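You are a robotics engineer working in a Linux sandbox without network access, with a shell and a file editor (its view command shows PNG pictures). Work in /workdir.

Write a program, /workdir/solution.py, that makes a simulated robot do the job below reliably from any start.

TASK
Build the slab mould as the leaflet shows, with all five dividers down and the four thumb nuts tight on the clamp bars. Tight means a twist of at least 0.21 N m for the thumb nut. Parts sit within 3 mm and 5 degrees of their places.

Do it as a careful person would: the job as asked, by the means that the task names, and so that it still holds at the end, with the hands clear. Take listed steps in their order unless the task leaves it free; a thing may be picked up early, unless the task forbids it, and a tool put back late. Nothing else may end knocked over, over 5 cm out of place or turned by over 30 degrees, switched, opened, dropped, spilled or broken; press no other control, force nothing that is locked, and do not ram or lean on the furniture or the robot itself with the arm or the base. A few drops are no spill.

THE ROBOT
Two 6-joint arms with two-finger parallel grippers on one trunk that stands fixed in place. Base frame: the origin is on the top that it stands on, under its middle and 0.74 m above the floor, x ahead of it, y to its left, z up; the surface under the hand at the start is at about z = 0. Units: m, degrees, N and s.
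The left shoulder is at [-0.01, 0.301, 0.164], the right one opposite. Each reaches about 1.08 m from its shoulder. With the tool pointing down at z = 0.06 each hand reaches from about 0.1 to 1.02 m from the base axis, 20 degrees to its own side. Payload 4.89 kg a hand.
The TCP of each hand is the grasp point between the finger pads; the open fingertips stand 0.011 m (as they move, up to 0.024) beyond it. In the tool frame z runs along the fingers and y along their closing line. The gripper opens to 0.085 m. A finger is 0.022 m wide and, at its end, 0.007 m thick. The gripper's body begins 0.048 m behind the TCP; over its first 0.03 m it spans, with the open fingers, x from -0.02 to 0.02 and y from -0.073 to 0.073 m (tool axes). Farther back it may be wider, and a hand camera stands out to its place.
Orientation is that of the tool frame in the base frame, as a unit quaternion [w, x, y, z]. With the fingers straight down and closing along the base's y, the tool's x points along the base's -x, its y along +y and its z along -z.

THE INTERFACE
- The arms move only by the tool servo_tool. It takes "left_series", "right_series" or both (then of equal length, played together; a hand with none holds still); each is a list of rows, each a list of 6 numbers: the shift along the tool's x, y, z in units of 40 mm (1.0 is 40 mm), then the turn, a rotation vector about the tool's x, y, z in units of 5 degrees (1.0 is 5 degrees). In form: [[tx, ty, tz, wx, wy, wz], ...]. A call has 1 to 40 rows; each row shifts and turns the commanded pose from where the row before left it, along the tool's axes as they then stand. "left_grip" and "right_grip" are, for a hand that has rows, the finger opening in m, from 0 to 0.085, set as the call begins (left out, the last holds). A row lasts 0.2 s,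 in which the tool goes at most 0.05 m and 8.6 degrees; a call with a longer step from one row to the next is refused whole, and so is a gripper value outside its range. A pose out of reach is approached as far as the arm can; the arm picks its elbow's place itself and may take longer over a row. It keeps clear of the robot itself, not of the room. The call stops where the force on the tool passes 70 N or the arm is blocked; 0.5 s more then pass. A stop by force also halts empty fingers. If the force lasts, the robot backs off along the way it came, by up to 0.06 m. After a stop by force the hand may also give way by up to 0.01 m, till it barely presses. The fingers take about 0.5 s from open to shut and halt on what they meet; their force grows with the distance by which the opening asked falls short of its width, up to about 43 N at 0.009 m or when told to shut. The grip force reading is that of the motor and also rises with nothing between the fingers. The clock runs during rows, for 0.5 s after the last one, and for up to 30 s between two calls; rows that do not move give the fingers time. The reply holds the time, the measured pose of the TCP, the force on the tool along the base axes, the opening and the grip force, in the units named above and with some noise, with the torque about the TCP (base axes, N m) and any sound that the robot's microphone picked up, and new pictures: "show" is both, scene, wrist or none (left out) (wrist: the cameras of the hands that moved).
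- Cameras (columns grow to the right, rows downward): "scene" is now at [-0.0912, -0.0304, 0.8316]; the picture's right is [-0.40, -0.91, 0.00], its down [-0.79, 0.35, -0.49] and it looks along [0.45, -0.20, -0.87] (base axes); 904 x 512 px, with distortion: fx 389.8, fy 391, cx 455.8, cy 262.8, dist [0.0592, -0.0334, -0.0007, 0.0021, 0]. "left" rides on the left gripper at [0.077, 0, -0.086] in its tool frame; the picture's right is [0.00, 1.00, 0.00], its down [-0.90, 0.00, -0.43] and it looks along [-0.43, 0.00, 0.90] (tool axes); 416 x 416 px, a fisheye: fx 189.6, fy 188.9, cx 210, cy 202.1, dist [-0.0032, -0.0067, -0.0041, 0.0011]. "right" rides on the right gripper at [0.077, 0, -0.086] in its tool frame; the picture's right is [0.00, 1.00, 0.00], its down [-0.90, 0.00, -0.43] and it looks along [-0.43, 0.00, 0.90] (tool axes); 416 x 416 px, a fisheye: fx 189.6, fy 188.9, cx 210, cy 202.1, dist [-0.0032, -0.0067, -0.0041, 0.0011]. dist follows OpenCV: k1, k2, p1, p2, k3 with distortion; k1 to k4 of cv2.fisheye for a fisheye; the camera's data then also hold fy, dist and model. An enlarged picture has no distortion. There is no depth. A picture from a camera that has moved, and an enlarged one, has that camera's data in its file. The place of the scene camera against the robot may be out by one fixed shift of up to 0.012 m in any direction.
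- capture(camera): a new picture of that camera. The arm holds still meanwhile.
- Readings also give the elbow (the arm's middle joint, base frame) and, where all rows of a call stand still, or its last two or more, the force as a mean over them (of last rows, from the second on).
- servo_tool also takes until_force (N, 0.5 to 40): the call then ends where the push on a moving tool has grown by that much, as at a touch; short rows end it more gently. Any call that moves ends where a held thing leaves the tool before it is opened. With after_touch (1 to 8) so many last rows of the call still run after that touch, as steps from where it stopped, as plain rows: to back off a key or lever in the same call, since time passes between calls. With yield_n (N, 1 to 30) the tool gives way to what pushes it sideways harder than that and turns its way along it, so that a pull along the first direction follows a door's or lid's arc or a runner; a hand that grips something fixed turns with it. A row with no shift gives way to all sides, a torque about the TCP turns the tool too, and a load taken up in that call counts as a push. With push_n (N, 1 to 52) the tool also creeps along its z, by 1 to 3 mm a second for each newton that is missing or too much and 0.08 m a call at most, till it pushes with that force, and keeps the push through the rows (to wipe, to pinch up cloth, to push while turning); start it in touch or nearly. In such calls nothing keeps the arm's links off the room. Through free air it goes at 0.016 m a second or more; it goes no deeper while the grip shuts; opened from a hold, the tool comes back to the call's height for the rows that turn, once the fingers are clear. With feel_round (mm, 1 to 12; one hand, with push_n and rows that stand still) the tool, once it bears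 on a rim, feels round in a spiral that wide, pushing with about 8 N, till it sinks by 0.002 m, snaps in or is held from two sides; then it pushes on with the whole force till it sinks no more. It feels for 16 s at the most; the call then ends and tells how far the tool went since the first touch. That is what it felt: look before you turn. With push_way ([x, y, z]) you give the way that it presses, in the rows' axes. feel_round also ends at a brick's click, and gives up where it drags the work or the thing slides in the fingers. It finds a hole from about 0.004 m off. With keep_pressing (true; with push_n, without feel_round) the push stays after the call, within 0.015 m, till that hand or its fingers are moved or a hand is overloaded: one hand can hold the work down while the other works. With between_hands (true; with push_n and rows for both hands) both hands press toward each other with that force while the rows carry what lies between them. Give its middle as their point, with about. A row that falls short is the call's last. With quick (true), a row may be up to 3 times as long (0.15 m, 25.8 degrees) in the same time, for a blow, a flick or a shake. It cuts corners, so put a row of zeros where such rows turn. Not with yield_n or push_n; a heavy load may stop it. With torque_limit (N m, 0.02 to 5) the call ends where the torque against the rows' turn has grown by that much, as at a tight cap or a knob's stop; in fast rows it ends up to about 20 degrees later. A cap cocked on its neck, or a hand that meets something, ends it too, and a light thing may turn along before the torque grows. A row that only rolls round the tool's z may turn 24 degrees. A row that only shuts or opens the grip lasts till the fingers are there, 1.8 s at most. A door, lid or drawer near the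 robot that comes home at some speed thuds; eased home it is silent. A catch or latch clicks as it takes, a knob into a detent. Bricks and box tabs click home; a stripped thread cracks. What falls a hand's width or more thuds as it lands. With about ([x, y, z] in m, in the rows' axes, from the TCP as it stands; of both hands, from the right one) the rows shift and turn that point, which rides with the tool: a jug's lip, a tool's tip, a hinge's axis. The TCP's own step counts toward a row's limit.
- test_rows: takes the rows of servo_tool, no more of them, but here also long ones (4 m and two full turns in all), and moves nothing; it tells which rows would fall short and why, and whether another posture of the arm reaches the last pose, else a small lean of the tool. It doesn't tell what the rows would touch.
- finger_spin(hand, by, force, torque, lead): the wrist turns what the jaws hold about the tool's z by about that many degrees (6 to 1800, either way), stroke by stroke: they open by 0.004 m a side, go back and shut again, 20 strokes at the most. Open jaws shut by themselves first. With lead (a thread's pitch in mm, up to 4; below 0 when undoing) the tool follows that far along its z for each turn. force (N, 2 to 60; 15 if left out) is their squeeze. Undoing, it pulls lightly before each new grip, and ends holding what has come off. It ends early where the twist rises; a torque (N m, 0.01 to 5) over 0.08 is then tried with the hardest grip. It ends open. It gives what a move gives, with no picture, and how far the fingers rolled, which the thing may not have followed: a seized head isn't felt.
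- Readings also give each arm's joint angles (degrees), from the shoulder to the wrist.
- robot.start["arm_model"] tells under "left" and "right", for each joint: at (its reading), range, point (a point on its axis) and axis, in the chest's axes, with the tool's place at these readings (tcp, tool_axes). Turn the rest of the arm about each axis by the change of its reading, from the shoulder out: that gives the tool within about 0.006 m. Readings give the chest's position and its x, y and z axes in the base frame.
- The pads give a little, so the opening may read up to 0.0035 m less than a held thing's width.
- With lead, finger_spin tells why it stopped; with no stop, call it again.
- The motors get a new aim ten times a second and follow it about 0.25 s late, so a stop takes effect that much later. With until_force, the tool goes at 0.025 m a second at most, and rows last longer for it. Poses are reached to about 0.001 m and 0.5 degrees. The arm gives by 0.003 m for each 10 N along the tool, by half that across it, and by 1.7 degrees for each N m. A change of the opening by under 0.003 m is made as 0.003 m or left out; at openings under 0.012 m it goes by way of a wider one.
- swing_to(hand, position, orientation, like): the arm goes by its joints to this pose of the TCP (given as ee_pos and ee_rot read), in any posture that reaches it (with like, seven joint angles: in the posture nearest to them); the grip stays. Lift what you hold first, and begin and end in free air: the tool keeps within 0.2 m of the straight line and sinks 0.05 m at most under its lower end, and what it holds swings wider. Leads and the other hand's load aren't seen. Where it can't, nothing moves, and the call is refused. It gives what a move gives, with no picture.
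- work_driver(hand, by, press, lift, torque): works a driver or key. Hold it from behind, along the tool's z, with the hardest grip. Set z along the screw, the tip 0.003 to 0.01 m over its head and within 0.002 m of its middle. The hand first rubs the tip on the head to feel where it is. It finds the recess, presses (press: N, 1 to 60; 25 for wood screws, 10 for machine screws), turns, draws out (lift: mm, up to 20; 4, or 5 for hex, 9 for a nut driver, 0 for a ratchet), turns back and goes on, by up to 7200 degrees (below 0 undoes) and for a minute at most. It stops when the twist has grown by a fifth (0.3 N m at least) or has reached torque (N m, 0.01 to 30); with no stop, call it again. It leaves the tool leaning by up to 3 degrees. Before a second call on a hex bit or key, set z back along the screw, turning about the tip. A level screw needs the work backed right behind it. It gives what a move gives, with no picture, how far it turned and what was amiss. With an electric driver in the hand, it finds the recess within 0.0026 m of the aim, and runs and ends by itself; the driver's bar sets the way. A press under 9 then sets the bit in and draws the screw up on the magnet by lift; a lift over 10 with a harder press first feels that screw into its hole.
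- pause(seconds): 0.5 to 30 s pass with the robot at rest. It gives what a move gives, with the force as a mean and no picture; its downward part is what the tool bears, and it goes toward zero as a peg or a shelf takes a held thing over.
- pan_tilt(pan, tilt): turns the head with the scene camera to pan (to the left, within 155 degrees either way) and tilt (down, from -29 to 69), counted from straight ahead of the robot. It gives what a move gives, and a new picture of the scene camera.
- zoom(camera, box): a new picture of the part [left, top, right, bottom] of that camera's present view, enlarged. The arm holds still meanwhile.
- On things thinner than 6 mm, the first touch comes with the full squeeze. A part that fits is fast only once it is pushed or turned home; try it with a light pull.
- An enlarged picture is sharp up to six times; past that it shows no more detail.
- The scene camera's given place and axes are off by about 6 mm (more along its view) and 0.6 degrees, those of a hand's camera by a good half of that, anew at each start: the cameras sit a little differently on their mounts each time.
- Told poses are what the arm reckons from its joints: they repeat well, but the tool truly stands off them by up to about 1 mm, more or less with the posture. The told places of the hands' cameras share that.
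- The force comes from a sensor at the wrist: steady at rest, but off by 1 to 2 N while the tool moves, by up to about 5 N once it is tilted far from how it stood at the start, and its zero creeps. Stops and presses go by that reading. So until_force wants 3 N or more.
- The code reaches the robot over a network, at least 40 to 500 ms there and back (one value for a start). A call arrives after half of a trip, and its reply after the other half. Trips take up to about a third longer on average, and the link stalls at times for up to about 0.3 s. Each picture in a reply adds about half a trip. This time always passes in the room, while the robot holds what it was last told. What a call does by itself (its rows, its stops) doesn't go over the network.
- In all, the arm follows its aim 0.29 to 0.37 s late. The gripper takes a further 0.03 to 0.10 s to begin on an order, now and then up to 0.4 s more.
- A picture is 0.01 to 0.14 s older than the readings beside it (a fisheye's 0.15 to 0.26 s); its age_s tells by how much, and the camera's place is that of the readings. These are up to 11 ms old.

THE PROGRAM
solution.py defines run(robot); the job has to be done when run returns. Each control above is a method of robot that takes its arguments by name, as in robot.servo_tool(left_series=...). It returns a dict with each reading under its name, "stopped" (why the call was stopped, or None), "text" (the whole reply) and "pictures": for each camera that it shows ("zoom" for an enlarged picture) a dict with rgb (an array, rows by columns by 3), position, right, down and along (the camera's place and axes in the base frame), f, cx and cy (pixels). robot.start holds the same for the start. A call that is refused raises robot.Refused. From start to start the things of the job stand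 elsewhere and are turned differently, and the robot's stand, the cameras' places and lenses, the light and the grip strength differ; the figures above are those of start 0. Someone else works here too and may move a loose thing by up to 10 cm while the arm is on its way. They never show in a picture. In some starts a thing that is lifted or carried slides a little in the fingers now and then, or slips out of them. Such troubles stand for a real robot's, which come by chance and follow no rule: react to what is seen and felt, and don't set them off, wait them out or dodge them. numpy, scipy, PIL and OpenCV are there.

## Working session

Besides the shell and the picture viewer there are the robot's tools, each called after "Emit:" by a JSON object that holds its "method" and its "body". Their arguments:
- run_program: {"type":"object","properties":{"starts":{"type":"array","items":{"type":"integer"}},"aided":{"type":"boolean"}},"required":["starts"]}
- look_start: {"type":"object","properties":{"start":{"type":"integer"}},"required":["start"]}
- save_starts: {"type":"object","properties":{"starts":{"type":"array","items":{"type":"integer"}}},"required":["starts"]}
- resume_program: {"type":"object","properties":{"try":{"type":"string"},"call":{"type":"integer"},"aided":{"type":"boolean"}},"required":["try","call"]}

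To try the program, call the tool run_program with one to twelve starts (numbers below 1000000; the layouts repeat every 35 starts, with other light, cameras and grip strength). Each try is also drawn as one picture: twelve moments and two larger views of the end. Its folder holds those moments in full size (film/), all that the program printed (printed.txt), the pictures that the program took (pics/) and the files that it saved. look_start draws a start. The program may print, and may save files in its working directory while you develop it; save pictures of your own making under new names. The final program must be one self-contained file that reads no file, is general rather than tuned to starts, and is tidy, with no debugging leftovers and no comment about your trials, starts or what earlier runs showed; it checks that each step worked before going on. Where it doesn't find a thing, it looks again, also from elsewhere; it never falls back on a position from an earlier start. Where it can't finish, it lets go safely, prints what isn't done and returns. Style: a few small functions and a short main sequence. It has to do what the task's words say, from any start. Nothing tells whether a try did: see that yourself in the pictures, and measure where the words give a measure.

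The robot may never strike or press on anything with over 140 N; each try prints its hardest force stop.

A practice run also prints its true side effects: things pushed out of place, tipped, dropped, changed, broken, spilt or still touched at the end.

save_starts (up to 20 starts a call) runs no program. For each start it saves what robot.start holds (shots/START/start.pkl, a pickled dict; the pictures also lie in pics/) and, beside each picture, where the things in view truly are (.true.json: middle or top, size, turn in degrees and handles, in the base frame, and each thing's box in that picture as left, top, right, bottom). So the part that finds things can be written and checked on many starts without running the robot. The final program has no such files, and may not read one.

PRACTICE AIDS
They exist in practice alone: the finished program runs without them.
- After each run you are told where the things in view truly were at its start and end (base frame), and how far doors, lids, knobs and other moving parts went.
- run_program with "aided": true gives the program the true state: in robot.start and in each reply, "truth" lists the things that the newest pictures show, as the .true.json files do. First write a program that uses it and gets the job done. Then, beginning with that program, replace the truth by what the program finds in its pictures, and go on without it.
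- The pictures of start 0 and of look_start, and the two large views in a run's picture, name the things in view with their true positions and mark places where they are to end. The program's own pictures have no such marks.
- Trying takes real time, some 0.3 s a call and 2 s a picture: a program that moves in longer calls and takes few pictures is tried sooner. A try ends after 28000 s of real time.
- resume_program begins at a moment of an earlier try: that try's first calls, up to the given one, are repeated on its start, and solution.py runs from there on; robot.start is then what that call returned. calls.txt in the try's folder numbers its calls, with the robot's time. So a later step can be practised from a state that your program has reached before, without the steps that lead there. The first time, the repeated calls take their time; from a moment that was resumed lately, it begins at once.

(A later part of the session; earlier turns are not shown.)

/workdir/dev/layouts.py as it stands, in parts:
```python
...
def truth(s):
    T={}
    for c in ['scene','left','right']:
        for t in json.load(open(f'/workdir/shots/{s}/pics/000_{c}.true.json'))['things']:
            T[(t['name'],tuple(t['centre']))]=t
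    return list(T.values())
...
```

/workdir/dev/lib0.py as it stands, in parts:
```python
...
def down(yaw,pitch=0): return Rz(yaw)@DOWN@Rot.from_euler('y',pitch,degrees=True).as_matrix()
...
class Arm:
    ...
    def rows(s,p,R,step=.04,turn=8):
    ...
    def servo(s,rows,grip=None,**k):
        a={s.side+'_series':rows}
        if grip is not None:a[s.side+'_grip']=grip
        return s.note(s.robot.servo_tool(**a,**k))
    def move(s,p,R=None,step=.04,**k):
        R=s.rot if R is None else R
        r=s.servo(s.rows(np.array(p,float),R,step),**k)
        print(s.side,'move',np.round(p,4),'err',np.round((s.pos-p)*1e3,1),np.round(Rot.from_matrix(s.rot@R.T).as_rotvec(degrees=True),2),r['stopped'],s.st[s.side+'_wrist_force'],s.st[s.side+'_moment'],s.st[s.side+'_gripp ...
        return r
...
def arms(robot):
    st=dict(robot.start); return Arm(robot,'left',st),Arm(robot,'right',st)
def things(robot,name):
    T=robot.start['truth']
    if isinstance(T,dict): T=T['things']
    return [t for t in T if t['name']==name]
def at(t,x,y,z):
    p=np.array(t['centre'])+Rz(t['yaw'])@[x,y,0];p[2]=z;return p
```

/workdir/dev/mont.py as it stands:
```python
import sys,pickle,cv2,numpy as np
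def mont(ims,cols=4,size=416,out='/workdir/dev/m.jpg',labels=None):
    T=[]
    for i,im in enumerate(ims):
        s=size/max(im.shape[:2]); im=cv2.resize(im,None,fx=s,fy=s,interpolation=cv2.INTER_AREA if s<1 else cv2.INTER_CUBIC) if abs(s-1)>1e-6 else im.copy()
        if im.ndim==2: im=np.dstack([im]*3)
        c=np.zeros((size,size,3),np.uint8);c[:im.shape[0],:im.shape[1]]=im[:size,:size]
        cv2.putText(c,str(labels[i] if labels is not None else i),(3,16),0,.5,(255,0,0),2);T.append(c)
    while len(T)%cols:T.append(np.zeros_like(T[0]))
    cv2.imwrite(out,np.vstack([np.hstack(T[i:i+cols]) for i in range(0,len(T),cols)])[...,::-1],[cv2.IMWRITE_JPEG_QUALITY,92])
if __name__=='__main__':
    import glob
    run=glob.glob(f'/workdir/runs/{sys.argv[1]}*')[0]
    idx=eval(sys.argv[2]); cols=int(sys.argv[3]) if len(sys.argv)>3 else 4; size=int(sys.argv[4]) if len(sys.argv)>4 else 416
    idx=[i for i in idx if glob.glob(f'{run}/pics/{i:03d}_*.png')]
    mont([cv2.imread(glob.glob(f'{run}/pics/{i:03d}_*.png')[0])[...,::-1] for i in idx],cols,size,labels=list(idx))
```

Emit:
{"method": "run_program", "body": {"starts": [3,9,16,22,25,26], "aided": true}}

```text
start 3: the program ran to its end; ended at 20 s after 22 calls; force stops 0; side effects: none; picture: runs/011_start3/film.png
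truly, at the start (base frame, m): slab mould base middle [0.268, -0.013, 0.046], turned -90.0 degrees; side board middle [0.188, 0.198, 0.025], turned -8.0 degrees; end board middle [0.298, 0.325, 0.025], turned 6.0 degrees; clamp bar middle [0.273, -0.4, 0.006], turned 2.0 degrees; side board middle [0.242, 0.27, 0.025], turned 179.0 degrees; end board middle [0.281, 0.364, 0.025], turned 179.0 degrees; clamp bar middle [0.392, -0.476, 0.006], turned -8.0 degrees; long divider middle [0.29, -0.207, 0.028], turned -4.0 degrees; long divider middle [0.287, -0.24, 0.028], turned -4.0 degrees; cross divider middle [0.285, -0.273, 0.028], turned -4.0 degrees; cross divider middle [0.283, -0.306, 0.028], turned -4.0 degrees; cross divider middle [0.281, -0.338, 0.028], turned -4.0 degrees; thumb nut middle [0.437, 0.459, 0.009], turned 155.0 degrees; thumb nut middle [0.398, 0.217, 0.009], turned -121.0 degrees; thumb nut middle [0.509, -0.281, 0.009], turned 41.0 degrees; thumb nut middle [0.557, -0.345, 0.009], turned 85.0 degrees
truly, at the end (base frame, m): slab mould base middle [0.268, -0.013, 0.046], turned -90.0 degrees; side board middle [0.188, 0.198, 0.025], turned -8.0 degrees; end board middle [0.298, 0.325, 0.025], turned 6.0 degrees; clamp bar middle [0.273, -0.4, 0.006], turned 2.0 degrees; side board middle [0.242, 0.27, 0.025], turned 179.0 degrees; end board middle [0.281, 0.364, 0.025], turned 179.0 degrees; clamp bar middle [0.392, -0.476, 0.006], turned -8.0 degrees; long divider middle [0.29, -0.207, 0.028], turned -4.0 degrees; long divider middle [0.287, -0.24, 0.028], turned -4.0 degrees; cross divider middle [0.285, -0.273, 0.028], turned -4.0 degrees; cross divider middle [0.283, -0.306, 0.028], turned -4.0 degrees; cross divider middle [0.281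, -0.338, 0.028], turned -4.0 degrees; thumb nut middle [0.437, 0.459, 0.009], turned 155.0 degrees; thumb nut middle [0.398, 0.217, 0.009], turned -121.0 degrees; thumb nut middle [0.509, -0.281, 0.009], turned 41.0 degrees; thumb nut middle [0.557, -0.345, 0.009], turned 85.0 degrees
left move [0.4  0.2  0.38] err [-0.5 -0.5 -0.9] [-0.23 -0.23  0.  ] None [0.6, -0.2, 0.2] [0.01, 0.09, 0.0] 0.0851 2.2
left move [0.3  0.6  0.38] err [-0.1  0.8  2.6] [0.41 0.23 0.02] None [0.1, -0.5, 0.1] [0.08, 0.0, 0.01] 0.0851 5.4
right move [ 0.45  -0.343  0.38 ] err [-0.6  0.3  0. ] [0.   0.   0.23] None [0.5, 0.1, -0.6] [-0.03, 0.07, -0.02] 0.0851 6.7
right move [ 0.38  -0.183  0.38 ] err [ 0.1  0.3 -0.4] [-0.11 -0.23 -0.23] None [-0.7, 0.1, 0.1] [-0.02, -0.1, 0.0] 0.0851 10.5
right move [ 0.45  -0.013  0.38 ] err [-0.4  0.6 -1.1] [-0.23  0.34  0.23] None [0.2, 0.7, 0.0] [-0.11, 0.01, 0.0] 0.0851 14.4
right move [0.38  0.157 0.38 ] err [ 0.1 -0.2 -0.4] [-0.34  0.23  0.11] None [0.2, 0.5, -0.3] [-0.09, 0.02, -0.01] 0.0851 18.4
real 18.45062017440796

start 9: the program ran to its end; ended at 24 s after 32 calls; force stops 0; side effects: none; picture: runs/011_start9/film.png
truly, at the start (base frame, m): slab mould base middle [0.328, -0.359, 0.046], turned -90.0 degrees; side board middle [0.249, -0.153, 0.025], turned -179.0 degrees; end board middle [0.318, -0.013, 0.025], turned 4.0 degrees; clamp bar middle [0.274, -0.768, 0.006], turned -1.0 degrees; side board middle [0.254, -0.074, 0.025], turned 4.0 degrees; end board middle [0.233, 0.04, 0.025], turned -179.0 degrees; clamp bar middle [0.317, -0.853, 0.006], turned -4.0 degrees; long divider middle [0.332, -0.553, 0.028], turned 5.0 degrees; long divider middle [0.335, -0.586, 0.028], turned 5.0 degrees; cross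 divider middle [0.338, -0.619, 0.028], turned 5.0 degrees; cross divider middle [0.341, -0.651, 0.028], turned 5.0 degrees; cross divider middle [0.343, -0.684, 0.028], turned 5.0 degrees; thumb nut middle [0.547, 0.087, 0.009], turned -126.0 degrees; thumb nut middle [0.544, 0.001, 0.009], turned 72.0 degrees; thumb nut middle [0.564, -0.592, 0.009], turned 164.0 degrees; thumb nut middle [0.586, -0.7, 0.009], turned -121.0 degrees
truly, at the end (base frame, m): slab mould base middle [0.328, -0.359, 0.046], turned -90.0 degrees; side board middle [0.249, -0.153, 0.025], turned -179.0 degrees; end board middle [0.318, -0.013, 0.025], turned 4.0 degrees; clamp bar middle [0.274, -0.768, 0.006], turned -1.0 degrees; side board middle [0.254, -0.074, 0.025], turned 4.0 degrees; end board middle [0.233, 0.04, 0.025], turned -179.0 degrees; clamp bar middle [0.317, -0.853, 0.006], turned -4.0 degrees; long divider middle [0.332, -0.553, 0.028], turned 5.0 degrees; long divider middle [0.335, -0.586, 0.028], turned 5.0 degrees; cross divider middle [0.338, -0.619, 0.028], turned 5.0 degrees; cross divider middle [0.341, -0.651, 0.028], turned 5.0 degrees; cross divider middle [0.343, -0.684, 0.028], turned 5.0 degrees; thumb nut middle [0.547, 0.087, 0.009], turned -126.0 degrees; thumb nut middle [0.544, 0.001, 0.009], turned 72.0 degrees; thumb nut middle [0.564, -0.592, 0.009], turned 164.0 degrees; thumb nut middle [0.586, -0.7, 0.009], turned -121.0 degrees
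left move [0.4  0.2  0.38] err [-0.5 -0.1 -0.1] [-0.23  0.    0.  ] None [0.2, 0.3, -0.2] [-0.04, 0.01, 0.01] 0.0853 2.1
left move [0.3  0.6  0.38] err [-0.1  0.6  1.8] [-0.11 -0.03 -0.09] None [0.0, 0.9, -0.3] [-0.11, -0.01, 0.02] 0.0853 5.0
right move [ 0.45  -0.689  0.38 ] err [-0.6 -0.9  0. ] [0.11 0.   0.23] None [-0.1, 0.0, -0.1] [-0.04, -0.01, 0.0] 0.0853 6.8
right move [ 0.38  -0.529  0.38 ] err [0.4 0.9 0.1] [-0.11  0.23 -0.46] None [0.1, -0.1, 0.3] [0.02, 0.0, 0.0] 0.0853 9.9
right move [ 0.45  -0.359  0.38 ] err [0.  0.7 0.5] [-0.23  0.11  0.11] None [0.1, 0.0, 0.1] [0.01, -0.01, 0.01] 0.0853 13.0
right move [ 0.38  -0.189  0.38 ] err [-0.3 -0.1 -0.4] [-0.23  0.    0.11] None [-0.1, -0.4, -0.2] [0.08, -0.02, 0.03] 0.0853 16.1
right move [ 0.45  -0.029  0.38 ] err [0.4 0.5 0.4] [-0.23  0.11  0.11] None [0.1, -0.1, 0.0] [0.02, 0.01, 0.0] 0.0853 19.2
right move [0.38  0.121 0.38 ] err [-0.2  0.6 -0.1] [-0.23 -0.11  0.11] None [0.1, -0.2, 0.0] [0.03, 0.0, 0.0] 0.0853 22.3
real 24.244794368743896

start 16: the program ran to its end; ended at 25 s after 32 calls; force stops 0; side effects: none; picture: runs/011_start16/film.png
truly, at the start (base frame, m): slab mould base middle [0.343, -0.338, 0.046], turned -179.0 degrees; side board middle [0.366, -0.142, 0.025], turned 0.0 degrees; end board middle [0.318, -0.025, 0.025], turned 3.0 degrees; clamp bar middle [0.35, -0.754, 0.006], turned 3.0 degrees; side board middle [0.338, -0.087, 0.025], turned 176.0 degrees; end board middle [0.309, 0.02, 0.025], turned 175.0 degrees; clamp bar middle [0.446, -0.808, 0.006], turned 4.0 degrees; long divider middle [0.29, -0.547, 0.028], turned -8.0 degrees; long divider middle [0.285, -0.58, 0.028], turned -8.0 degrees; cross divider middle [0.28, -0.612, 0.028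], turned -8.0 degrees; cross divider middle [0.276, -0.645, 0.028], turned -8.0 degrees; cross divider middle [0.271, -0.678, 0.028], turned -8.0 degrees; thumb nut middle [0.564, -0.02, 0.009], turned 47.0 degrees; thumb nut middle [0.468, -0.011, 0.009], turned -56.0 degrees; thumb nut middle [0.469, -0.647, 0.009], turned -171.0 degrees; thumb nut middle [0.607, -0.69, 0.009], turned -2.0 degrees
truly, at the end (base frame, m): slab mould base middle [0.343, -0.338, 0.046], turned -179.0 degrees; side board middle [0.366, -0.142, 0.025], turned 0.0 degrees; end board middle [0.318, -0.025, 0.025], turned 3.0 degrees; clamp bar middle [0.35, -0.754, 0.006], turned 3.0 degrees; side board middle [0.338, -0.087, 0.025], turned 176.0 degrees; end board middle [0.309, 0.02, 0.025], turned 175.0 degrees; clamp bar middle [0.446, -0.808, 0.006], turned 4.0 degrees; long divider middle [0.29, -0.547, 0.028], turned -8.0 degrees; long divider middle [0.285, -0.58, 0.028], turned -8.0 degrees; cross divider middle [0.28, -0.612, 0.028], turned -8.0 degrees; cross divider middle [0.276, -0.645, 0.028], turned -8.0 degrees; cross divider middle [0.271, -0.678, 0.028], turned -8.0 degrees; thumb nut middle [0.564, -0.02, 0.009], turned 47.0 degrees; thumb nut middle [0.468, -0.011, 0.009], turned -56.0 degrees; thumb nut middle [0.469, -0.647, 0.009], turned -171.0 degrees; corner post middle [0.4, 0.14, 0.069], turned -90.0 degrees
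left move [0.4  0.2  0.38] err [ 0.1 -0.1 -0.4] [-0.23  0.    0.11] None [-0.2, -0.4, 0.4] [0.06, -0.04, 0.0] 0.0852 1.9
left move [0.3  0.6  0.38] err [1.3 0.6 2.3] [-0.05 -0.25 -0.2 ] None [-0.2, 0.2, -0.4] [0.0, -0.04, 0.01] 0.0852 4.9
right move [ 0.45  -0.668  0.38 ] err [-0.5  0.  -0.6] [0.   0.11 0.  ] None [-0.4, 0.1, -0.1] [-0.01, -0.05, 0.0] 0.0852 6.8
right move [ 0.38  -0.508  0.38 ] err [0.3 0.2 0.7] [-0.11  0.    0.  ] None [-0.3, -0.3, -0.4] [0.06, -0.04, 0.01] 0.0852 10.1
right move [ 0.45  -0.338  0.38 ] err [-0.3  0.9 -0.3] [0.11 0.11 0.  ] None [-0.1, -0.2, 0.2] [0.03, -0.01, 0.01] 0.0852 13.5
right move [ 0.38  -0.168  0.38 ] err [ 0.  -0.1 -1.4] [-0.57 -0.23 -0.11] None [0.4, -0.5, -0.6] [0.09, 0.06, -0.01] 0.0852 16.7
right move [ 0.45  -0.008  0.38 ] err [ 0.2  1.  -0.6] [-0.11  0.23 -0.11] None [-0.4, -0.1, -0.1] [0.01, -0.05, 0.01] 0.0852 20.1
right move [0.38  0.142 0.38 ] err [-0.4 -0.2  0.8] [-0.11 -0.23 -0.11] None [-0.2, -0.4, -0.2] [0.08, -0.04, 0.0] 0.0852 23.5
real 23.221138954162598

start 22: the program ran to its end; ended at 20 s after 27 calls; force stops 0; side effects: none; picture: runs/011_start22/film.png
truly, at the start (base frame, m): slab mould base middle [0.31, -0.061, 0.046], turned -5.0 degrees; side board middle [0.285, 0.13, 0.025], turned -10.0 degrees; end board middle [0.25, 0.242, 0.025], turned -24.0 degrees; clamp bar middle [0.335, -0.44, 0.006], turned 0.0 degrees; side board middle [0.506, 0.223, 0.025], turned -176.0 degrees; end board middle [0.3, 0.32, 0.025], turned -180.0 degrees; clamp bar middle [0.344, -0.48, 0.006], turned 1.0 degrees; long divider middle [0.298, -0.252, 0.028], turned 6.0 degrees; long divider middle [0.302, -0.285, 0.028], turned 6.0 degrees; cross divider middle [0.305, -0.317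, 0.028], turned 6.0 degrees; cross divider middle [0.309, -0.35, 0.028], turned 6.0 degrees; cross divider middle [0.312, -0.383, 0.028], turned 6.0 degrees; thumb nut middle [0.475, 0.377, 0.009], turned -60.0 degrees; thumb nut middle [0.296, 0.368, 0.009], turned 113.0 degrees; thumb nut middle [0.642, -0.369, 0.009], turned -166.0 degrees; thumb nut middle [0.303, -0.535, 0.009], turned 53.0 degrees
truly, at the end (base frame, m): slab mould base middle [0.31, -0.061, 0.046], turned -5.0 degrees; side board middle [0.285, 0.13, 0.025], turned -10.0 degrees; end board middle [0.25, 0.242, 0.025], turned -24.0 degrees; clamp bar middle [0.335, -0.44, 0.006], turned 0.0 degrees; side board middle [0.506, 0.223, 0.025], turned -176.0 degrees; end board middle [0.3, 0.32, 0.025], turned -180.0 degrees; clamp bar middle [0.344, -0.48, 0.006], turned 1.0 degrees; long divider middle [0.298, -0.252, 0.028], turned 6.0 degrees; long divider middle [0.302, -0.285, 0.028], turned 6.0 degrees; cross divider middle [0.305, -0.317, 0.028], turned 6.0 degrees; cross divider middle [0.309, -0.35, 0.028], turned 6.0 degrees; cross divider middle [0.312, -0.383, 0.028], turned 6.0 degrees; thumb nut middle [0.475, 0.377, 0.009], turned -60.0 degrees; thumb nut middle [0.296, 0.368, 0.009], turned 113.0 degrees; thumb nut middle [0.642, -0.369, 0.009], turned -166.0 degrees; thumb nut middle [0.303, -0.535, 0.009], turned 53.0 degrees
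left move [0.4  0.2  0.38] err [-0.2 -0.3 -0.5] [-0.23 -0.11  0.  ] None [0.1, 0.7, -0.9] [-0.06, 0.0, 0.01] 0.0851 2.3
left move [0.3  0.6  0.38] err [0.4 0.5 2.2] [ 0.28 -0.16  0.13] None [-0.1, 0.9, -0.8] [-0.11, -0.05, 0.0] 0.0851 5.3
right move [ 0.45  -0.391  0.38 ] err [-0.3  0.1  0.3] [-0.11  0.11  0.  ] None [-0.1, 0.0, 0.2] [0.01, 0.01, 0.02] 0.0851 6.5
right move [ 0.38  -0.231  0.38 ] err [-0.3 -0.6 -0.2] [-0.23 -0.11  0.  ] None [0.2, -0.4, 0.4] [0.08, 0.03, 0.04] 0.0851 9.5
right move [ 0.45  -0.061  0.38 ] err [ 0.1  0.8 -0.2] [-0.23  0.11  0.11] None [-0.5, -0.1, -0.1] [0.04, -0.08, 0.02] 0.0851 12.5
right move [0.38  0.109 0.38 ] err [0.2 0.8 0.9] [-0.23  0.    0.  ] None [0.3, -0.5, -0.1] [0.08, 0.04, 0.02] 0.0851 15.5
right move [0.45  0.269 0.38 ] err [-0.8  0.  -2.3] [ 0.34 -0.23  0.  ] None [-0.1, -0.1, -0.2] [0.02, -0.02, 0.0] 0.0851 18.6
real 19.92086172103882

start 25: the program ran to its end; ended at 21 s after 27 calls; force stops 0; side effects: none; picture: runs/011_start25/film.png
truly, at the start (base frame, m): slab mould base middle [0.289, -0.064, 0.046], turned -92.0 degrees; side board middle [0.285, 0.141, 0.025], turned -5.0 degrees; end board middle [0.29, 0.27, 0.025], turned 1.0 degrees; clamp bar middle [0.267, -0.438, 0.006], turned 0.0 degrees; side board middle [0.374, 0.217, 0.025], turned 4.0 degrees; end board middle [0.26, 0.346, 0.025], turned 177.0 degrees; clamp bar middle [0.286, -0.524, 0.006], turned -5.0 degrees; long divider middle [0.335, -0.251, 0.028], turned 0.0 degrees; long divider middle [0.335, -0.284, 0.028], turned 0.0 degrees; cross divider middle [0.335, -0.317, 0.028], turned 0.0 degrees; cross divider middle [0.335, -0.35, 0.028], turned 0.0 degrees; cross divider middle [0.335, -0.383,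 0.028], turned 0.0 degrees; thumb nut middle [0.581, 0.373, 0.009], turned 19.0 degrees; thumb nut middle [0.463, 0.043, 0.009], turned 78.0 degrees; thumb nut middle [0.637, -0.37, 0.009], turned -164.0 degrees; thumb nut middle [0.525, -0.368, 0.009], turned -113.0 degrees
truly, at the end (base frame, m): slab mould base middle [0.289, -0.064, 0.046], turned -92.0 degrees; side board middle [0.285, 0.141, 0.025], turned -5.0 degrees; end board middle [0.29, 0.27, 0.025], turned 1.0 degrees; clamp bar middle [0.267, -0.438, 0.006], turned 0.0 degrees; side board middle [0.374, 0.217, 0.025], turned 4.0 degrees; end board middle [0.26, 0.346, 0.025], turned 177.0 degrees; clamp bar middle [0.286, -0.524, 0.006], turned -5.0 degrees; long divider middle [0.335, -0.251, 0.028], turned 0.0 degrees; long divider middle [0.335, -0.284, 0.028], turned 0.0 degrees; cross divider middle [0.335, -0.317, 0.028], turned 0.0 degrees; cross divider middle [0.335, -0.35, 0.028], turned 0.0 degrees; cross divider middle [0.335, -0.383, 0.028], turned 0.0 degrees; thumb nut middle [0.581, 0.373, 0.009], turned 19.0 degrees; thumb nut middle [0.463, 0.043, 0.009], turned 78.0 degrees; thumb nut middle [0.637, -0.37, 0.009], turned -164.0 degrees; thumb nut middle [0.525, -0.368, 0.009], turned -113.0 degrees
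left move [0.4  0.2  0.38] err [-0.2 -0.6 -0.3] [-0.23 -0.11  0.  ] None [0.0, 0.0, 0.0] [0.02, 0.0, 0.02] 0.0853 2.1
left move [0.3  0.6  0.38] err [-0.2  0.7  1.2] [ 0.17 -0.19 -0.09] None [0.0, 0.5, -0.3] [-0.07, 0.0, 0.02] 0.0853 5.1
right move [ 0.45  -0.394  0.38 ] err [-0.7  0.   0.1] [-0.11  0.23  0.  ] None [-0.9, -0.5, -0.4] [0.08, -0.13, 0.01] 0.0853 6.7
right move [ 0.38  -0.234  0.38 ] err [-0.1 -0.1 -0.1] [-0.23 -0.11 -0.11] None [0.3, -0.3, -0.4] [0.05, 0.04, 0.01] 0.0853 9.7
right move [ 0.45  -0.064  0.38 ] err [-0.1  0.2 -0.9] [-0.23 -0.11 -0.11] None [-0.4, -0.7, -0.5] [0.11, -0.06, 0.01] 0.0853 12.7
right move [0.38  0.106 0.38 ] err [-1.  -0.4  0. ] [-0.23 -0.23 -0.11] None [0.2, -0.6, 0.5] [0.1, 0.01, 0.01] 0.0853 15.7
right move [0.45  0.266 0.38 ] err [-1.1  0.2 -0.1] [0.23 0.11 0.34] None [-0.3, -0.5, 0.0] [0.04, -0.04, 0.01] 0.0853 18.8
real 20.400496006011963

start 26: the program ran to its end; ended at 26 s after 32 calls; force stops 0; side effects: none; picture: runs/011_start26/film.png
truly, at the start (base frame, m): slab mould base middle [0.259, -0.466, 0.046], turned -92.0 degrees; side board middle [0.115, -0.257, 0.025], turned -178.0 degrees; end board middle [0.15, -0.145, 0.025], turned -13.0 degrees; clamp bar middle [0.276, -0.858, 0.006], turned -6.0 degrees; side board middle [0.396, -0.182, 0.025], turned -174.0 degrees; end board middle [0.379, -0.069, 0.025], turned -159.0 degrees; clamp bar middle [0.297, -0.927, 0.006], turned -7.0 degrees; long divider middle [0.29, -0.659, 0.028], turned 0.0 degrees; long divider middle [0.29, -0.692, 0.028], turned 0.0 degrees; cross divider middle [0.29, -0.725, 0.028], turned 0.0 degrees; cross divider middle [0.29, -0.758, 0.028], turned 0.0 degrees; cross divider middle [0.289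, -0.791, 0.028], turned 0.0 degrees; thumb nut middle [0.176, -0.088, 0.009], turned 94.0 degrees; thumb nut middle [0.303, -0.275, 0.009], turned 65.0 degrees; thumb nut middle [0.585, -0.806, 0.009], turned 78.0 degrees; thumb nut middle [0.448, -0.823, 0.009], turned 119.0 degrees
truly, at the end (base frame, m): slab mould base middle [0.261, -0.468, 0.046], turned -92.0 degrees; side board middle [0.115, -0.257, 0.025], turned -178.0 degrees; end board middle [0.15, -0.145, 0.025], turned -13.0 degrees; clamp bar middle [0.276, -0.858, 0.006], turned -6.0 degrees; side board middle [0.396, -0.182, 0.025], turned -174.0 degrees; end board middle [0.379, -0.069, 0.025], turned -159.0 degrees; clamp bar middle [0.297, -0.927, 0.006], turned -7.0 degrees; long divider middle [0.29, -0.659, 0.028], turned 0.0 degrees; long divider middle [0.29, -0.692, 0.028], turned 0.0 degrees; cross divider middle [0.29, -0.725, 0.028], turned 0.0 degrees; cross divider middle [0.29, -0.758, 0.028], turned 0.0 degrees; cross divider middle [0.289, -0.791, 0.028], turned 0.0 degrees; thumb nut middle [0.176, -0.088, 0.009], turned 94.0 degrees; thumb nut middle [0.303, -0.275, 0.009], turned 65.0 degrees; thumb nut middle [0.585, -0.806, 0.009], turned 78.0 degrees; thumb nut middle [0.448, -0.823, 0.009], turned 119.0 degrees
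left move [0.4  0.2  0.38] err [ 0.6 -0.2 -0.3] [-0.34  0.11  0.  ] None [0.0, -0.3, -0.1] [0.05, 0.0, 0.03] 0.0852 2.1
left move [0.3  0.6  0.38] err [0.1 0.4 2.7] [ 0.09 -0.33 -0.2 ] None [-0.1, -0.3, 0.1] [0.06, -0.02, 0.02] 0.0852 5.2
right move [ 0.45  -0.796  0.38 ] err [-145.9  384.8  -99.9] [0.11 0.   0.23] stopped in row 3 (right hand): the arm was blocked (upper arm on something outside); the commanded pose is now the measured one [0.2, 0.2, -0.2] [-0.03, 0.03, 0.0] 0.0852 6.3
right move [ 0.38  -0.636  0.38 ] err [-74.5 220.6 -97.7] [0.   0.   0.11] stopped in row 2 (right hand): the arm was blocked (upper arm on something outside); the commanded pose is now the measured one [0.0, 0.2, -0.3] [-0.03, -0.01, 0.0] 0.0852 9.1
right move [ 0.45  -0.466  0.38 ] err [ 0.1  0.6 -0.5] [0.   0.11 0.23] None [0.1, 0.2, -0.5] [-0.03, 0.01, -0.01] 0.0852 12.8
right move [ 0.38  -0.296  0.38 ] err [0.7 0.3 0.3] [0.   0.   0.23] None [0.4, 0.0, -0.2] [0.01, 0.05, 0.0] 0.0852 16.5
right move [ 0.45  -0.136  0.38 ] err [-0.7  0.6 -0.9] [-0.34  0.    0.11] None [-0.1, -0.1, -0.3] [0.02, -0.02, 0.0] 0.0852 20.1
right move [0.38  0.014 0.38 ] err [-0.5  0.1  0.6] [-0.23 -0.11  0.11] None [0.4, 0.2, -0.6] [-0.01, 0.05, 0.01] 0.0852 23.7
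real 22.85108184814453
```

```bash
cd /workdir; ls runs; tail -qn1 runs/01[1-9]*/printed.txt; python3 -c "
import pickle,glob
from dev.mont import *
ims=[]
for f in sorted(glob.glob('runs/01[1-9]*/log.pkl')):
    L,st=pickle.load(open(f,'rb'))
    ims+=[L[i]['pic']['rgb'] for i in (0,1,2,-3,-1)]
mont(ims,5,330)
"
```

```text
002_start1
004_start0
005_start0
006_start0
007_start0
008_start0
009_start1
010_start26
011_start16
011_start22
011_start25
011_start26
011_start3
011_start9
real 23.221138954162598
real 19.92086172103882
real 20.400496006011963
real 22.85108184814453
real 18.45062017440796
real 24.244794368743896
```

View /workdir/dev/m.jpg

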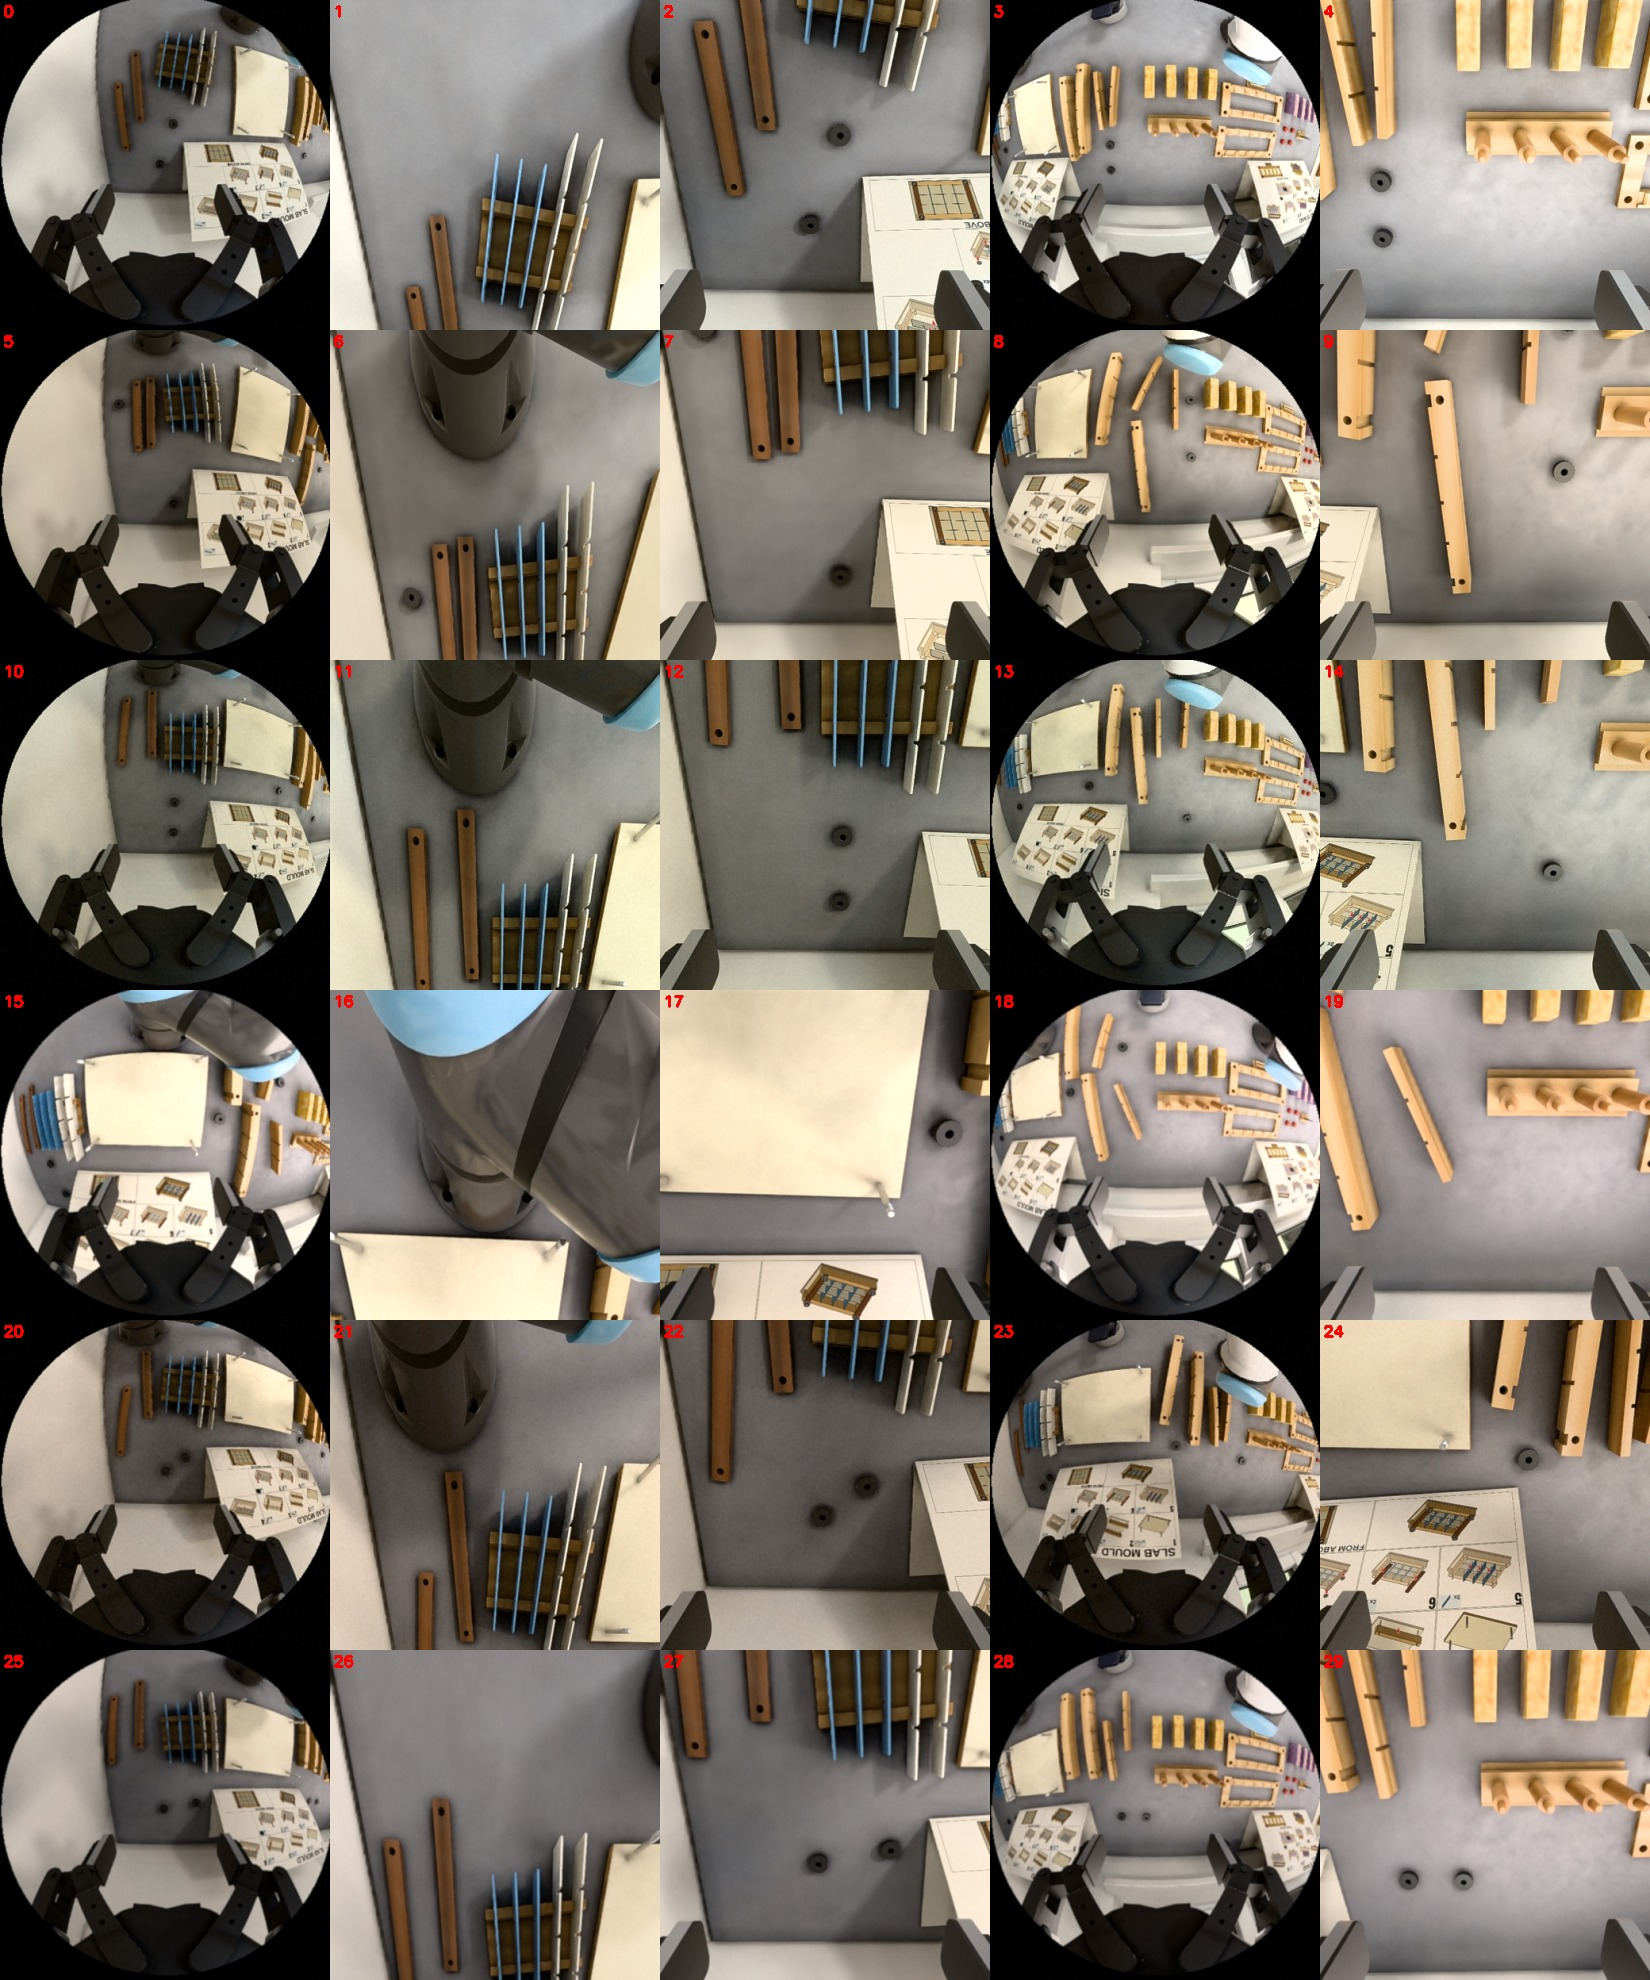

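```bash
cd /workdir
cat > dev/a3.py <<'E'
from layouts import *
for s in range(35):
    T=truth(s);b=[t for t in T if 'base' in t['name']][0];a=np.radians(b['yaw']);R=np.array([[np.cos(a),-np.sin(a)],[np.sin(a),np.cos(a)]])
    S=[np.array(b['centre'][:2])+R@[i*.123,j*.098] for i in(-1,1) for j in(-1,1)]
    o=[]
    for ax in([.06,-.42],[.06,.42]):
        for p in S:
            d=p-ax
            if np.hypot(*d)<.25:o.append((ax[1],round(np.hypot(*d),3).item(),int(np.degrees(np.arctan2(d[1],d[0])))))
    far=min(np.degrees(np.arctan2(t['centre'][1]+.42,t['centre'][0]-.06)-np.arcsin(.127/np.hypot(t['centre'][1]+.42,t['centre'][0]-.06)))+90 for t in T if t['name'][:2] in('cl','cr','lo'))
    near=[(t['name'][:2],round(np.hypot(t['centre'][1]+.42,t['centre'][0]-.06),2).item()) for t in T if np.hypot(t['centre'][1]+.42,t['centre'][0]-.06)<(.27 if t['centre'][2]<.01 else .25)]
    nl=[(t['name'][:2],round(np.hypot(t['centre'][1]-.42,t['centre'][0]-.06),2).item()) for t in T if np.hypot(t['centre'][1]-.42,t['centre'][0]-.06)<(.27 if t['centre'][2]<.01 else .25)]
    print(s,o,'sh az min',int(far),near,'L',nl)
E
python3 dev/a3.py
cat dev/lib0.py > solution.py; cat >> solution.py <<'E'
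def run(robot):
    L,R=arms(robot)
    L.move([.40,.2,.38],down(0));L.move([.3,.6,.38],down(30))
    f=open('o.txt','w')
    P=lambda r,a,z:np.array([.06+r*np.cos(np.radians(a)),-.42+r*np.sin(np.radians(a)),z])
    for r,z in((.52,.36),(.4,.36),(.3,.36),(.3,.16)):
        R.move(P(r,25,z),down(0))
        for a in range(15,-50,-10):
            t=time.time();t1=R.st['time_s']
            o=R.servo(R.rows(P(r,a,z),down(0),.01))
            if o['stopped']:break
        print(r,z,a,o['stopped'],R.st['right_joint angles'],R.pos,time.time()-t,R.st['time_s']-t1,file=f)
        R.move(P(r,(a+25)/2,z),down(0));R.move(P(r,25,z),down(0))
        print([t for t in robot.capture(camera='right')['truth'] if 'base' in t['name']],file=f)
    f.close()
    print('\n'*1500)
E
```

```text
0 [(-0.42, 0.185, 12)] sh az min 15 [] L []
1 [(-0.42, 0.136, 28)] sh az min 9 [] L []
2 [] sh az min 47 [] L [('en', 0.18), ('en', 0.22)]
3 [] sh az min 58 [('cl', 0.21), ('cr', 0.24)] L [('si', 0.24), ('en', 0.23)]
4 [(-0.42, 0.11, -31), (-0.42, 0.183, 48)] sh az min 16 [('sl', 0.23)] L []
5 [(-0.42, 0.108, 9)] sh az min 5 [('sl', 0.25)] L []
6 [(-0.42, 0.201, 60)] sh az min 9 [('cl', 0.24), ('lo', 0.24), ('cr', 0.24), ('cr', 0.24), ('cr', 0.24)] L [('en', 0.23)]
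7 [(-0.42, 0.213, 44)] sh az min 23 [] L []
8 [(-0.42, 0.185, 35), (-0.42, 0.212, -41)] sh az min 5 [] L []
9 [(-0.42, 0.181, -20)] sh az min 13 [] L []
10 [(-0.42, 0.183, 28), (-0.42, 0.226, -44)] sh az min 0 [] L []
11 [] sh az min 47 [('lo', 0.24), ('cr', 0.22), ('cr', 0.21), ('cr', 0.19)] L [('en', 0.24)]
12 [(-0.42, 0.239, 79)] sh az min 49 [] L [('th', 0.22)]
13 [] sh az min 54 [('cr', 0.24), ('cr', 0.23), ('cr', 0.23)] L [('en', 0.24)]
14 [(-0.42, 0.178, 49)] sh az min 29 [('lo', 0.25), ('cr', 0.24), ('cr', 0.24), ('cr', 0.25)] L []
15 [(-0.42, 0.177, 47)] sh az min 33 [('lo', 0.24), ('lo', 0.24), ('cr', 0.23), ('cr', 0.24), ('cr', 0.24)] L [('en', 0.24)]
16 [(-0.42, 0.238, 48), (-0.42, 0.163, -6)] sh az min 16 [] L []
17 [] sh az min 50 [('lo', 0.24), ('cr', 0.23), ('cr', 0.22), ('cr', 0.21)] L [('en', 0.22), ('en', 0.23)]
18 [(-0.42, 0.192, 24)] sh az min 15 [] L []
19 [] sh az min 42 [('cl', 0.26)] L [('th', 0.16)]
20 [(-0.42, 0.202, 63), (-0.42, 0.117, -33)] sh az min 4 [('sl', 0.2), ('lo', 0.21), ('lo', 0.23)] L []
21 [(-0.42, 0.192, 64)] sh az min 16 [('cl', 0.24)] L []
22 [] sh az min 52 [('th', 0.27)] L [('th', 0.24)]
23 [(-0.42, 0.182, -3)] sh az min 13 [] L []
24 [(-0.42, 0.235, 74)] sh az min 0 [('cl', 0.24), ('cr', 0.25), ('cr', 0.24)] L []
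25 [] sh az min 34 [('cl', 0.21), ('cl', 0.25)] L [('en', 0.21)]
26 [(-0.42, 0.132, 37), (-0.42, 0.192, -59)] sh az min 11 [('sl', 0.2), ('si', 0.17)] L []
27 [(-0.42, 0.211, -13)] sh az min 4 [] L []
28 [] sh az min 43 [('cl', 0.21), ('lo', 0.25), ('cr', 0.22), ('cr', 0.21), ('cr', 0.19)] L [('th', 0.2)]
29 [] sh az min 53 [('th', 0.26)] L [('en', 0.19)]
30 [] sh az min 51 [('cr', 0.24)] L [('en', 0.2)]
31 [(-0.42, 0.126, 44)] sh az min 7 [('lo', 0.24), ('lo', 0.24)] L []
32 [(-0.42, 0.149, -51), (-0.42, 0.139, 34)] sh az min 3 [('sl', 0.23)] L []
33 [] sh az min 40 [('cl', 0.24)] L [('en', 0.23), ('th', 0.25)]
34 [(-0.42, 0.103, 32)] sh az min -7 [('lo', 0.23), ('lo', 0.23), ('cr', 0.23), ('cr', 0.23), ('cr', 0.24)] L []
```

Emit:
{"method": "run_program", "body": {"starts": [26], "aided": true}}

```text
start 26: the program ran to its end; ended at 90 s after 45 calls; force stops 0; side effects: none; picture: runs/012_start26/film.png
truly, at the start (base frame, m): slab mould base middle [0.259, -0.466, 0.046], turned -92.0 degrees; side board middle [0.115, -0.257, 0.025], turned -178.0 degrees; end board middle [0.15, -0.145, 0.025], turned -13.0 degrees; clamp bar middle [0.276, -0.858, 0.006], turned -6.0 degrees; side board middle [0.396, -0.182, 0.025], turned -174.0 degrees; end board middle [0.379, -0.069, 0.025], turned -159.0 degrees; clamp bar middle [0.297, -0.927, 0.006], turned -7.0 degrees; long divider middle [0.29, -0.659, 0.028], turned 0.0 degrees; long divider middle [0.29, -0.692, 0.028], turned 0.0 degrees; cross divider middle [0.29, -0.725, 0.028], turned 0.0 degrees; cross divider middle [0.29, -0.758, 0.028], turned 0.0 degrees; cross divider middle [0.289, -0.791, 0.028], turned 0.0 degrees; thumb nut middle [0.176, -0.088, 0.009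], turned 94.0 degrees; thumb nut middle [0.303, -0.275, 0.009], turned 65.0 degrees; thumb nut middle [0.585, -0.806, 0.009], turned 78.0 degrees; thumb nut middle [0.448, -0.823, 0.009], turned 119.0 degrees
truly, at the end (base frame, m): slab mould base middle [0.289, -0.531, 0.046], turned -91.0 degrees; side board middle [0.115, -0.257, 0.025], turned -178.0 degrees; end board middle [0.15, -0.145, 0.025], turned -13.0 degrees; clamp bar middle [0.276, -0.859, 0.006], turned -5.0 degrees; side board middle [0.396, -0.182, 0.025], turned -174.0 degrees; end board middle [0.379, -0.069, 0.025], turned -159.0 degrees; clamp bar middle [0.297, -0.927, 0.006], turned -7.0 degrees; long divider middle [0.295, -0.697, 0.028], turned -1.0 degrees; long divider middle [0.295, -0.73, 0.028], turned -1.0 degrees; cross divider middle [0.294, -0.763, 0.028], turned -1.0 degrees; cross divider middle [0.293, -0.796, 0.028], turned -1.0 degrees; cross divider middle [0.293, -0.829, 0.028], turned -1.0 degrees; thumb nut middle [0.176, -0.088, 0.009], turned 94.0 degrees; thumb nut middle [0.303, -0.275, 0.009], turned 65.0 degrees; thumb nut middle [0.448, -0.823, 0.009], turned 119.0 degrees; leaflet middle [0.565, -0.491, 0.133], turned -89.0 degrees
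 0.5  0.5] [-0.34  0.11  0.  ] None [0.2, -0.2, -0.4] [0.02, 0.01, 0.0] 0.0852 51.7
right move [ 0.4225 -0.251   0.36  ] err [-1.1  0.4  1.4] [ 0.   -0.23  0.  ] None [-0.1, 0.0, -0.3] [0.0, -0.02, 0.0] 0.0852 53.9
right move [ 0.3319 -0.2932  0.36  ] err [ 0.4 -0.7 -0.1] [0.69 0.11 0.  ] None [0.3, 0.4, -0.4] [-0.05, 0.04, -0.01] 0.0852 55.7
right move [ 0.3589 -0.4461  0.36  ] err [-0.2  0.4 -0.3] [-0.23  0.46  0.11] None [-0.1, -0.2, -0.3] [0.04, -0.02, 0.0] 0.0852 69.3
right move [ 0.3319 -0.2932  0.36  ] err [0.4 0.2 0.4] [ 0.   -0.46  0.  ] None [0.1, 0.1, -0.3] [-0.01, 0.01, 0.01] 0.0852 70.9
right move [ 0.3319 -0.2932  0.16  ] err [-0.6  1.1  0. ] [0.34 0.34 0.  ] None [0.1, 0.1, -0.3] [-0.01, 0.03, -0.01] 0.0852 73.1
right move [ 0.3554 -0.4721  0.16  ] err [ 0.3  0.2 -0.5] [-0.23  0.    0.  ] None [0.2, 0.0, -0.7] [0.01, 0.02, 0.0] 0.0852 88.0
right move [ 0.3319 -0.2932  0.16  ] err [-0.8  0.   1. ] [ 0.   -0.11 -0.11] None [0.0, -0.1, -0.3] [0.04, -0.01, 0.0] 0.0852 89.8
```

```bash
cd /workdir; cat runs/012*/o.txt
```

```text
0.52 0.36 -45 None [-59.8, 1.6, 0.0, 86.5, 88.0, 90.1, -59.8] [ 0.4286 -0.7877  0.3604] 3.2615952491760254 2.900000000000002
[{'name': 'slab mould base', 'centre': [0.287, -0.524, 0.046], 'size': [0.3, 0.232, 0.092], 'yaw': -91.0, 'tilt': 0, 'foot_top_z': [0.0, 0.092]}]
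0.4 0.36 -45 stopped in row 5 (right hand): the arm was blocked (upper arm on something outside); the commanded pose is now the measured one [-59.0, -15.8, 0.0, 101.5, 85.7, 90.1, -59.0] [ 0.368  -0.6729  0.3606] 0.9653337001800537 1.8000000000000043
[{'name': 'slab mould base', 'centre': [0.287, -0.525, 0.046], 'size': [0.3, 0.232, 0.092], 'yaw': -91.0, 'tilt': 0, 'foot_top_z': [0.0, 0.092]}]
0.3 0.36 -35 stopped in row 6 (right hand): the arm was blocked (upper arm on something outside); the commanded pose is now the measured one [-59.4, -30.9, 0.0, 110.1, 79.3, 89.7, -59.6] [ 0.3124 -0.5817  0.3602] 1.098149299621582 2.0
[{'name': 'slab mould base', 'centre': [0.287, -0.525, 0.046], 'size': [0.3, 0.232, 0.092], 'yaw': -91.0, 'tilt': 0, 'foot_top_z': [0.0, 0.092]}]
0.3 0.16 -45 stopped in row 3 (right hand): the arm was blocked (upper arm on something outside); the commanded pose is now the measured one [-62.4, -28.1, 0.0, 138.5, 110.5, 89.9, -62.4] [ 0.303  -0.5951  0.1611] 1.0259881019592285 1.2000000000000028
[{'name': 'slab mould base', 'centre': [0.289, -0.531, 0.046], 'size': [0.3, 0.232, 0.092], 'yaw': -91.0, 'tilt': 0, 'foot_top_z': [0.0, 0.092]}]
```

```bash
cd /workdir; cat dev/lib0.py > solution.py; cat >> solution.py <<'E'
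import sys
def run(robot):
    sys.stdout=open('o.txt','w',buffering=1)
    L,R=arms(robot)
    L.move([.40,.2,.38],down(0));L.move([.3,.6,.38],down(30))
    P=lambda r,a,z:np.array([.06+r*np.cos(np.radians(a)),-.42+r*np.sin(np.radians(a)),z])
    base=lambda:[t for t in robot.capture(camera='right')['truth'] if 'base' in t['name']][0]
    b=things(robot,'slab mould base')[0]
    r,z=.3,.3
    R.move(P(r,25,z),down(0))
    for a in range(5,-56 if b['centre'][1]<-.2 else -36,-20):
        o=R.servo(R.rows(P(r,a,z),down(0),.03))
        if o['stopped']:break
    print('##',a,o['stopped'],R.st['right_joint angles'],b['centre'],base()['centre'])
    R.move(P(r,25,z),down(0))
    if b['centre'][1]<-.2:
        b=base()
        R.move(at(b,0,0,.15),down(0));R.move(at(b,0,0,.035),down(0))
        R.move(at(b,0,0,.01),down(0),step=.003,until_force=5)
        for F,row in((10,[0,.1,0,0,0,0]),(20,[-.1,0,0,0,0,0]),(20,[0,0,0,0,0,.3])):
            o=R.servo([[0]*6]*3+[row]*5,push_n=F);print('##',F,o['stopped'],R.pos,R.st['right_wrist_force'],R.st['right_moment'],R.st['right_gripper_width'],base())
        print(o['text'])
        R.move(R.pos+[0,0,.15]);print('##',base())
E
```

```text
(no output)
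```

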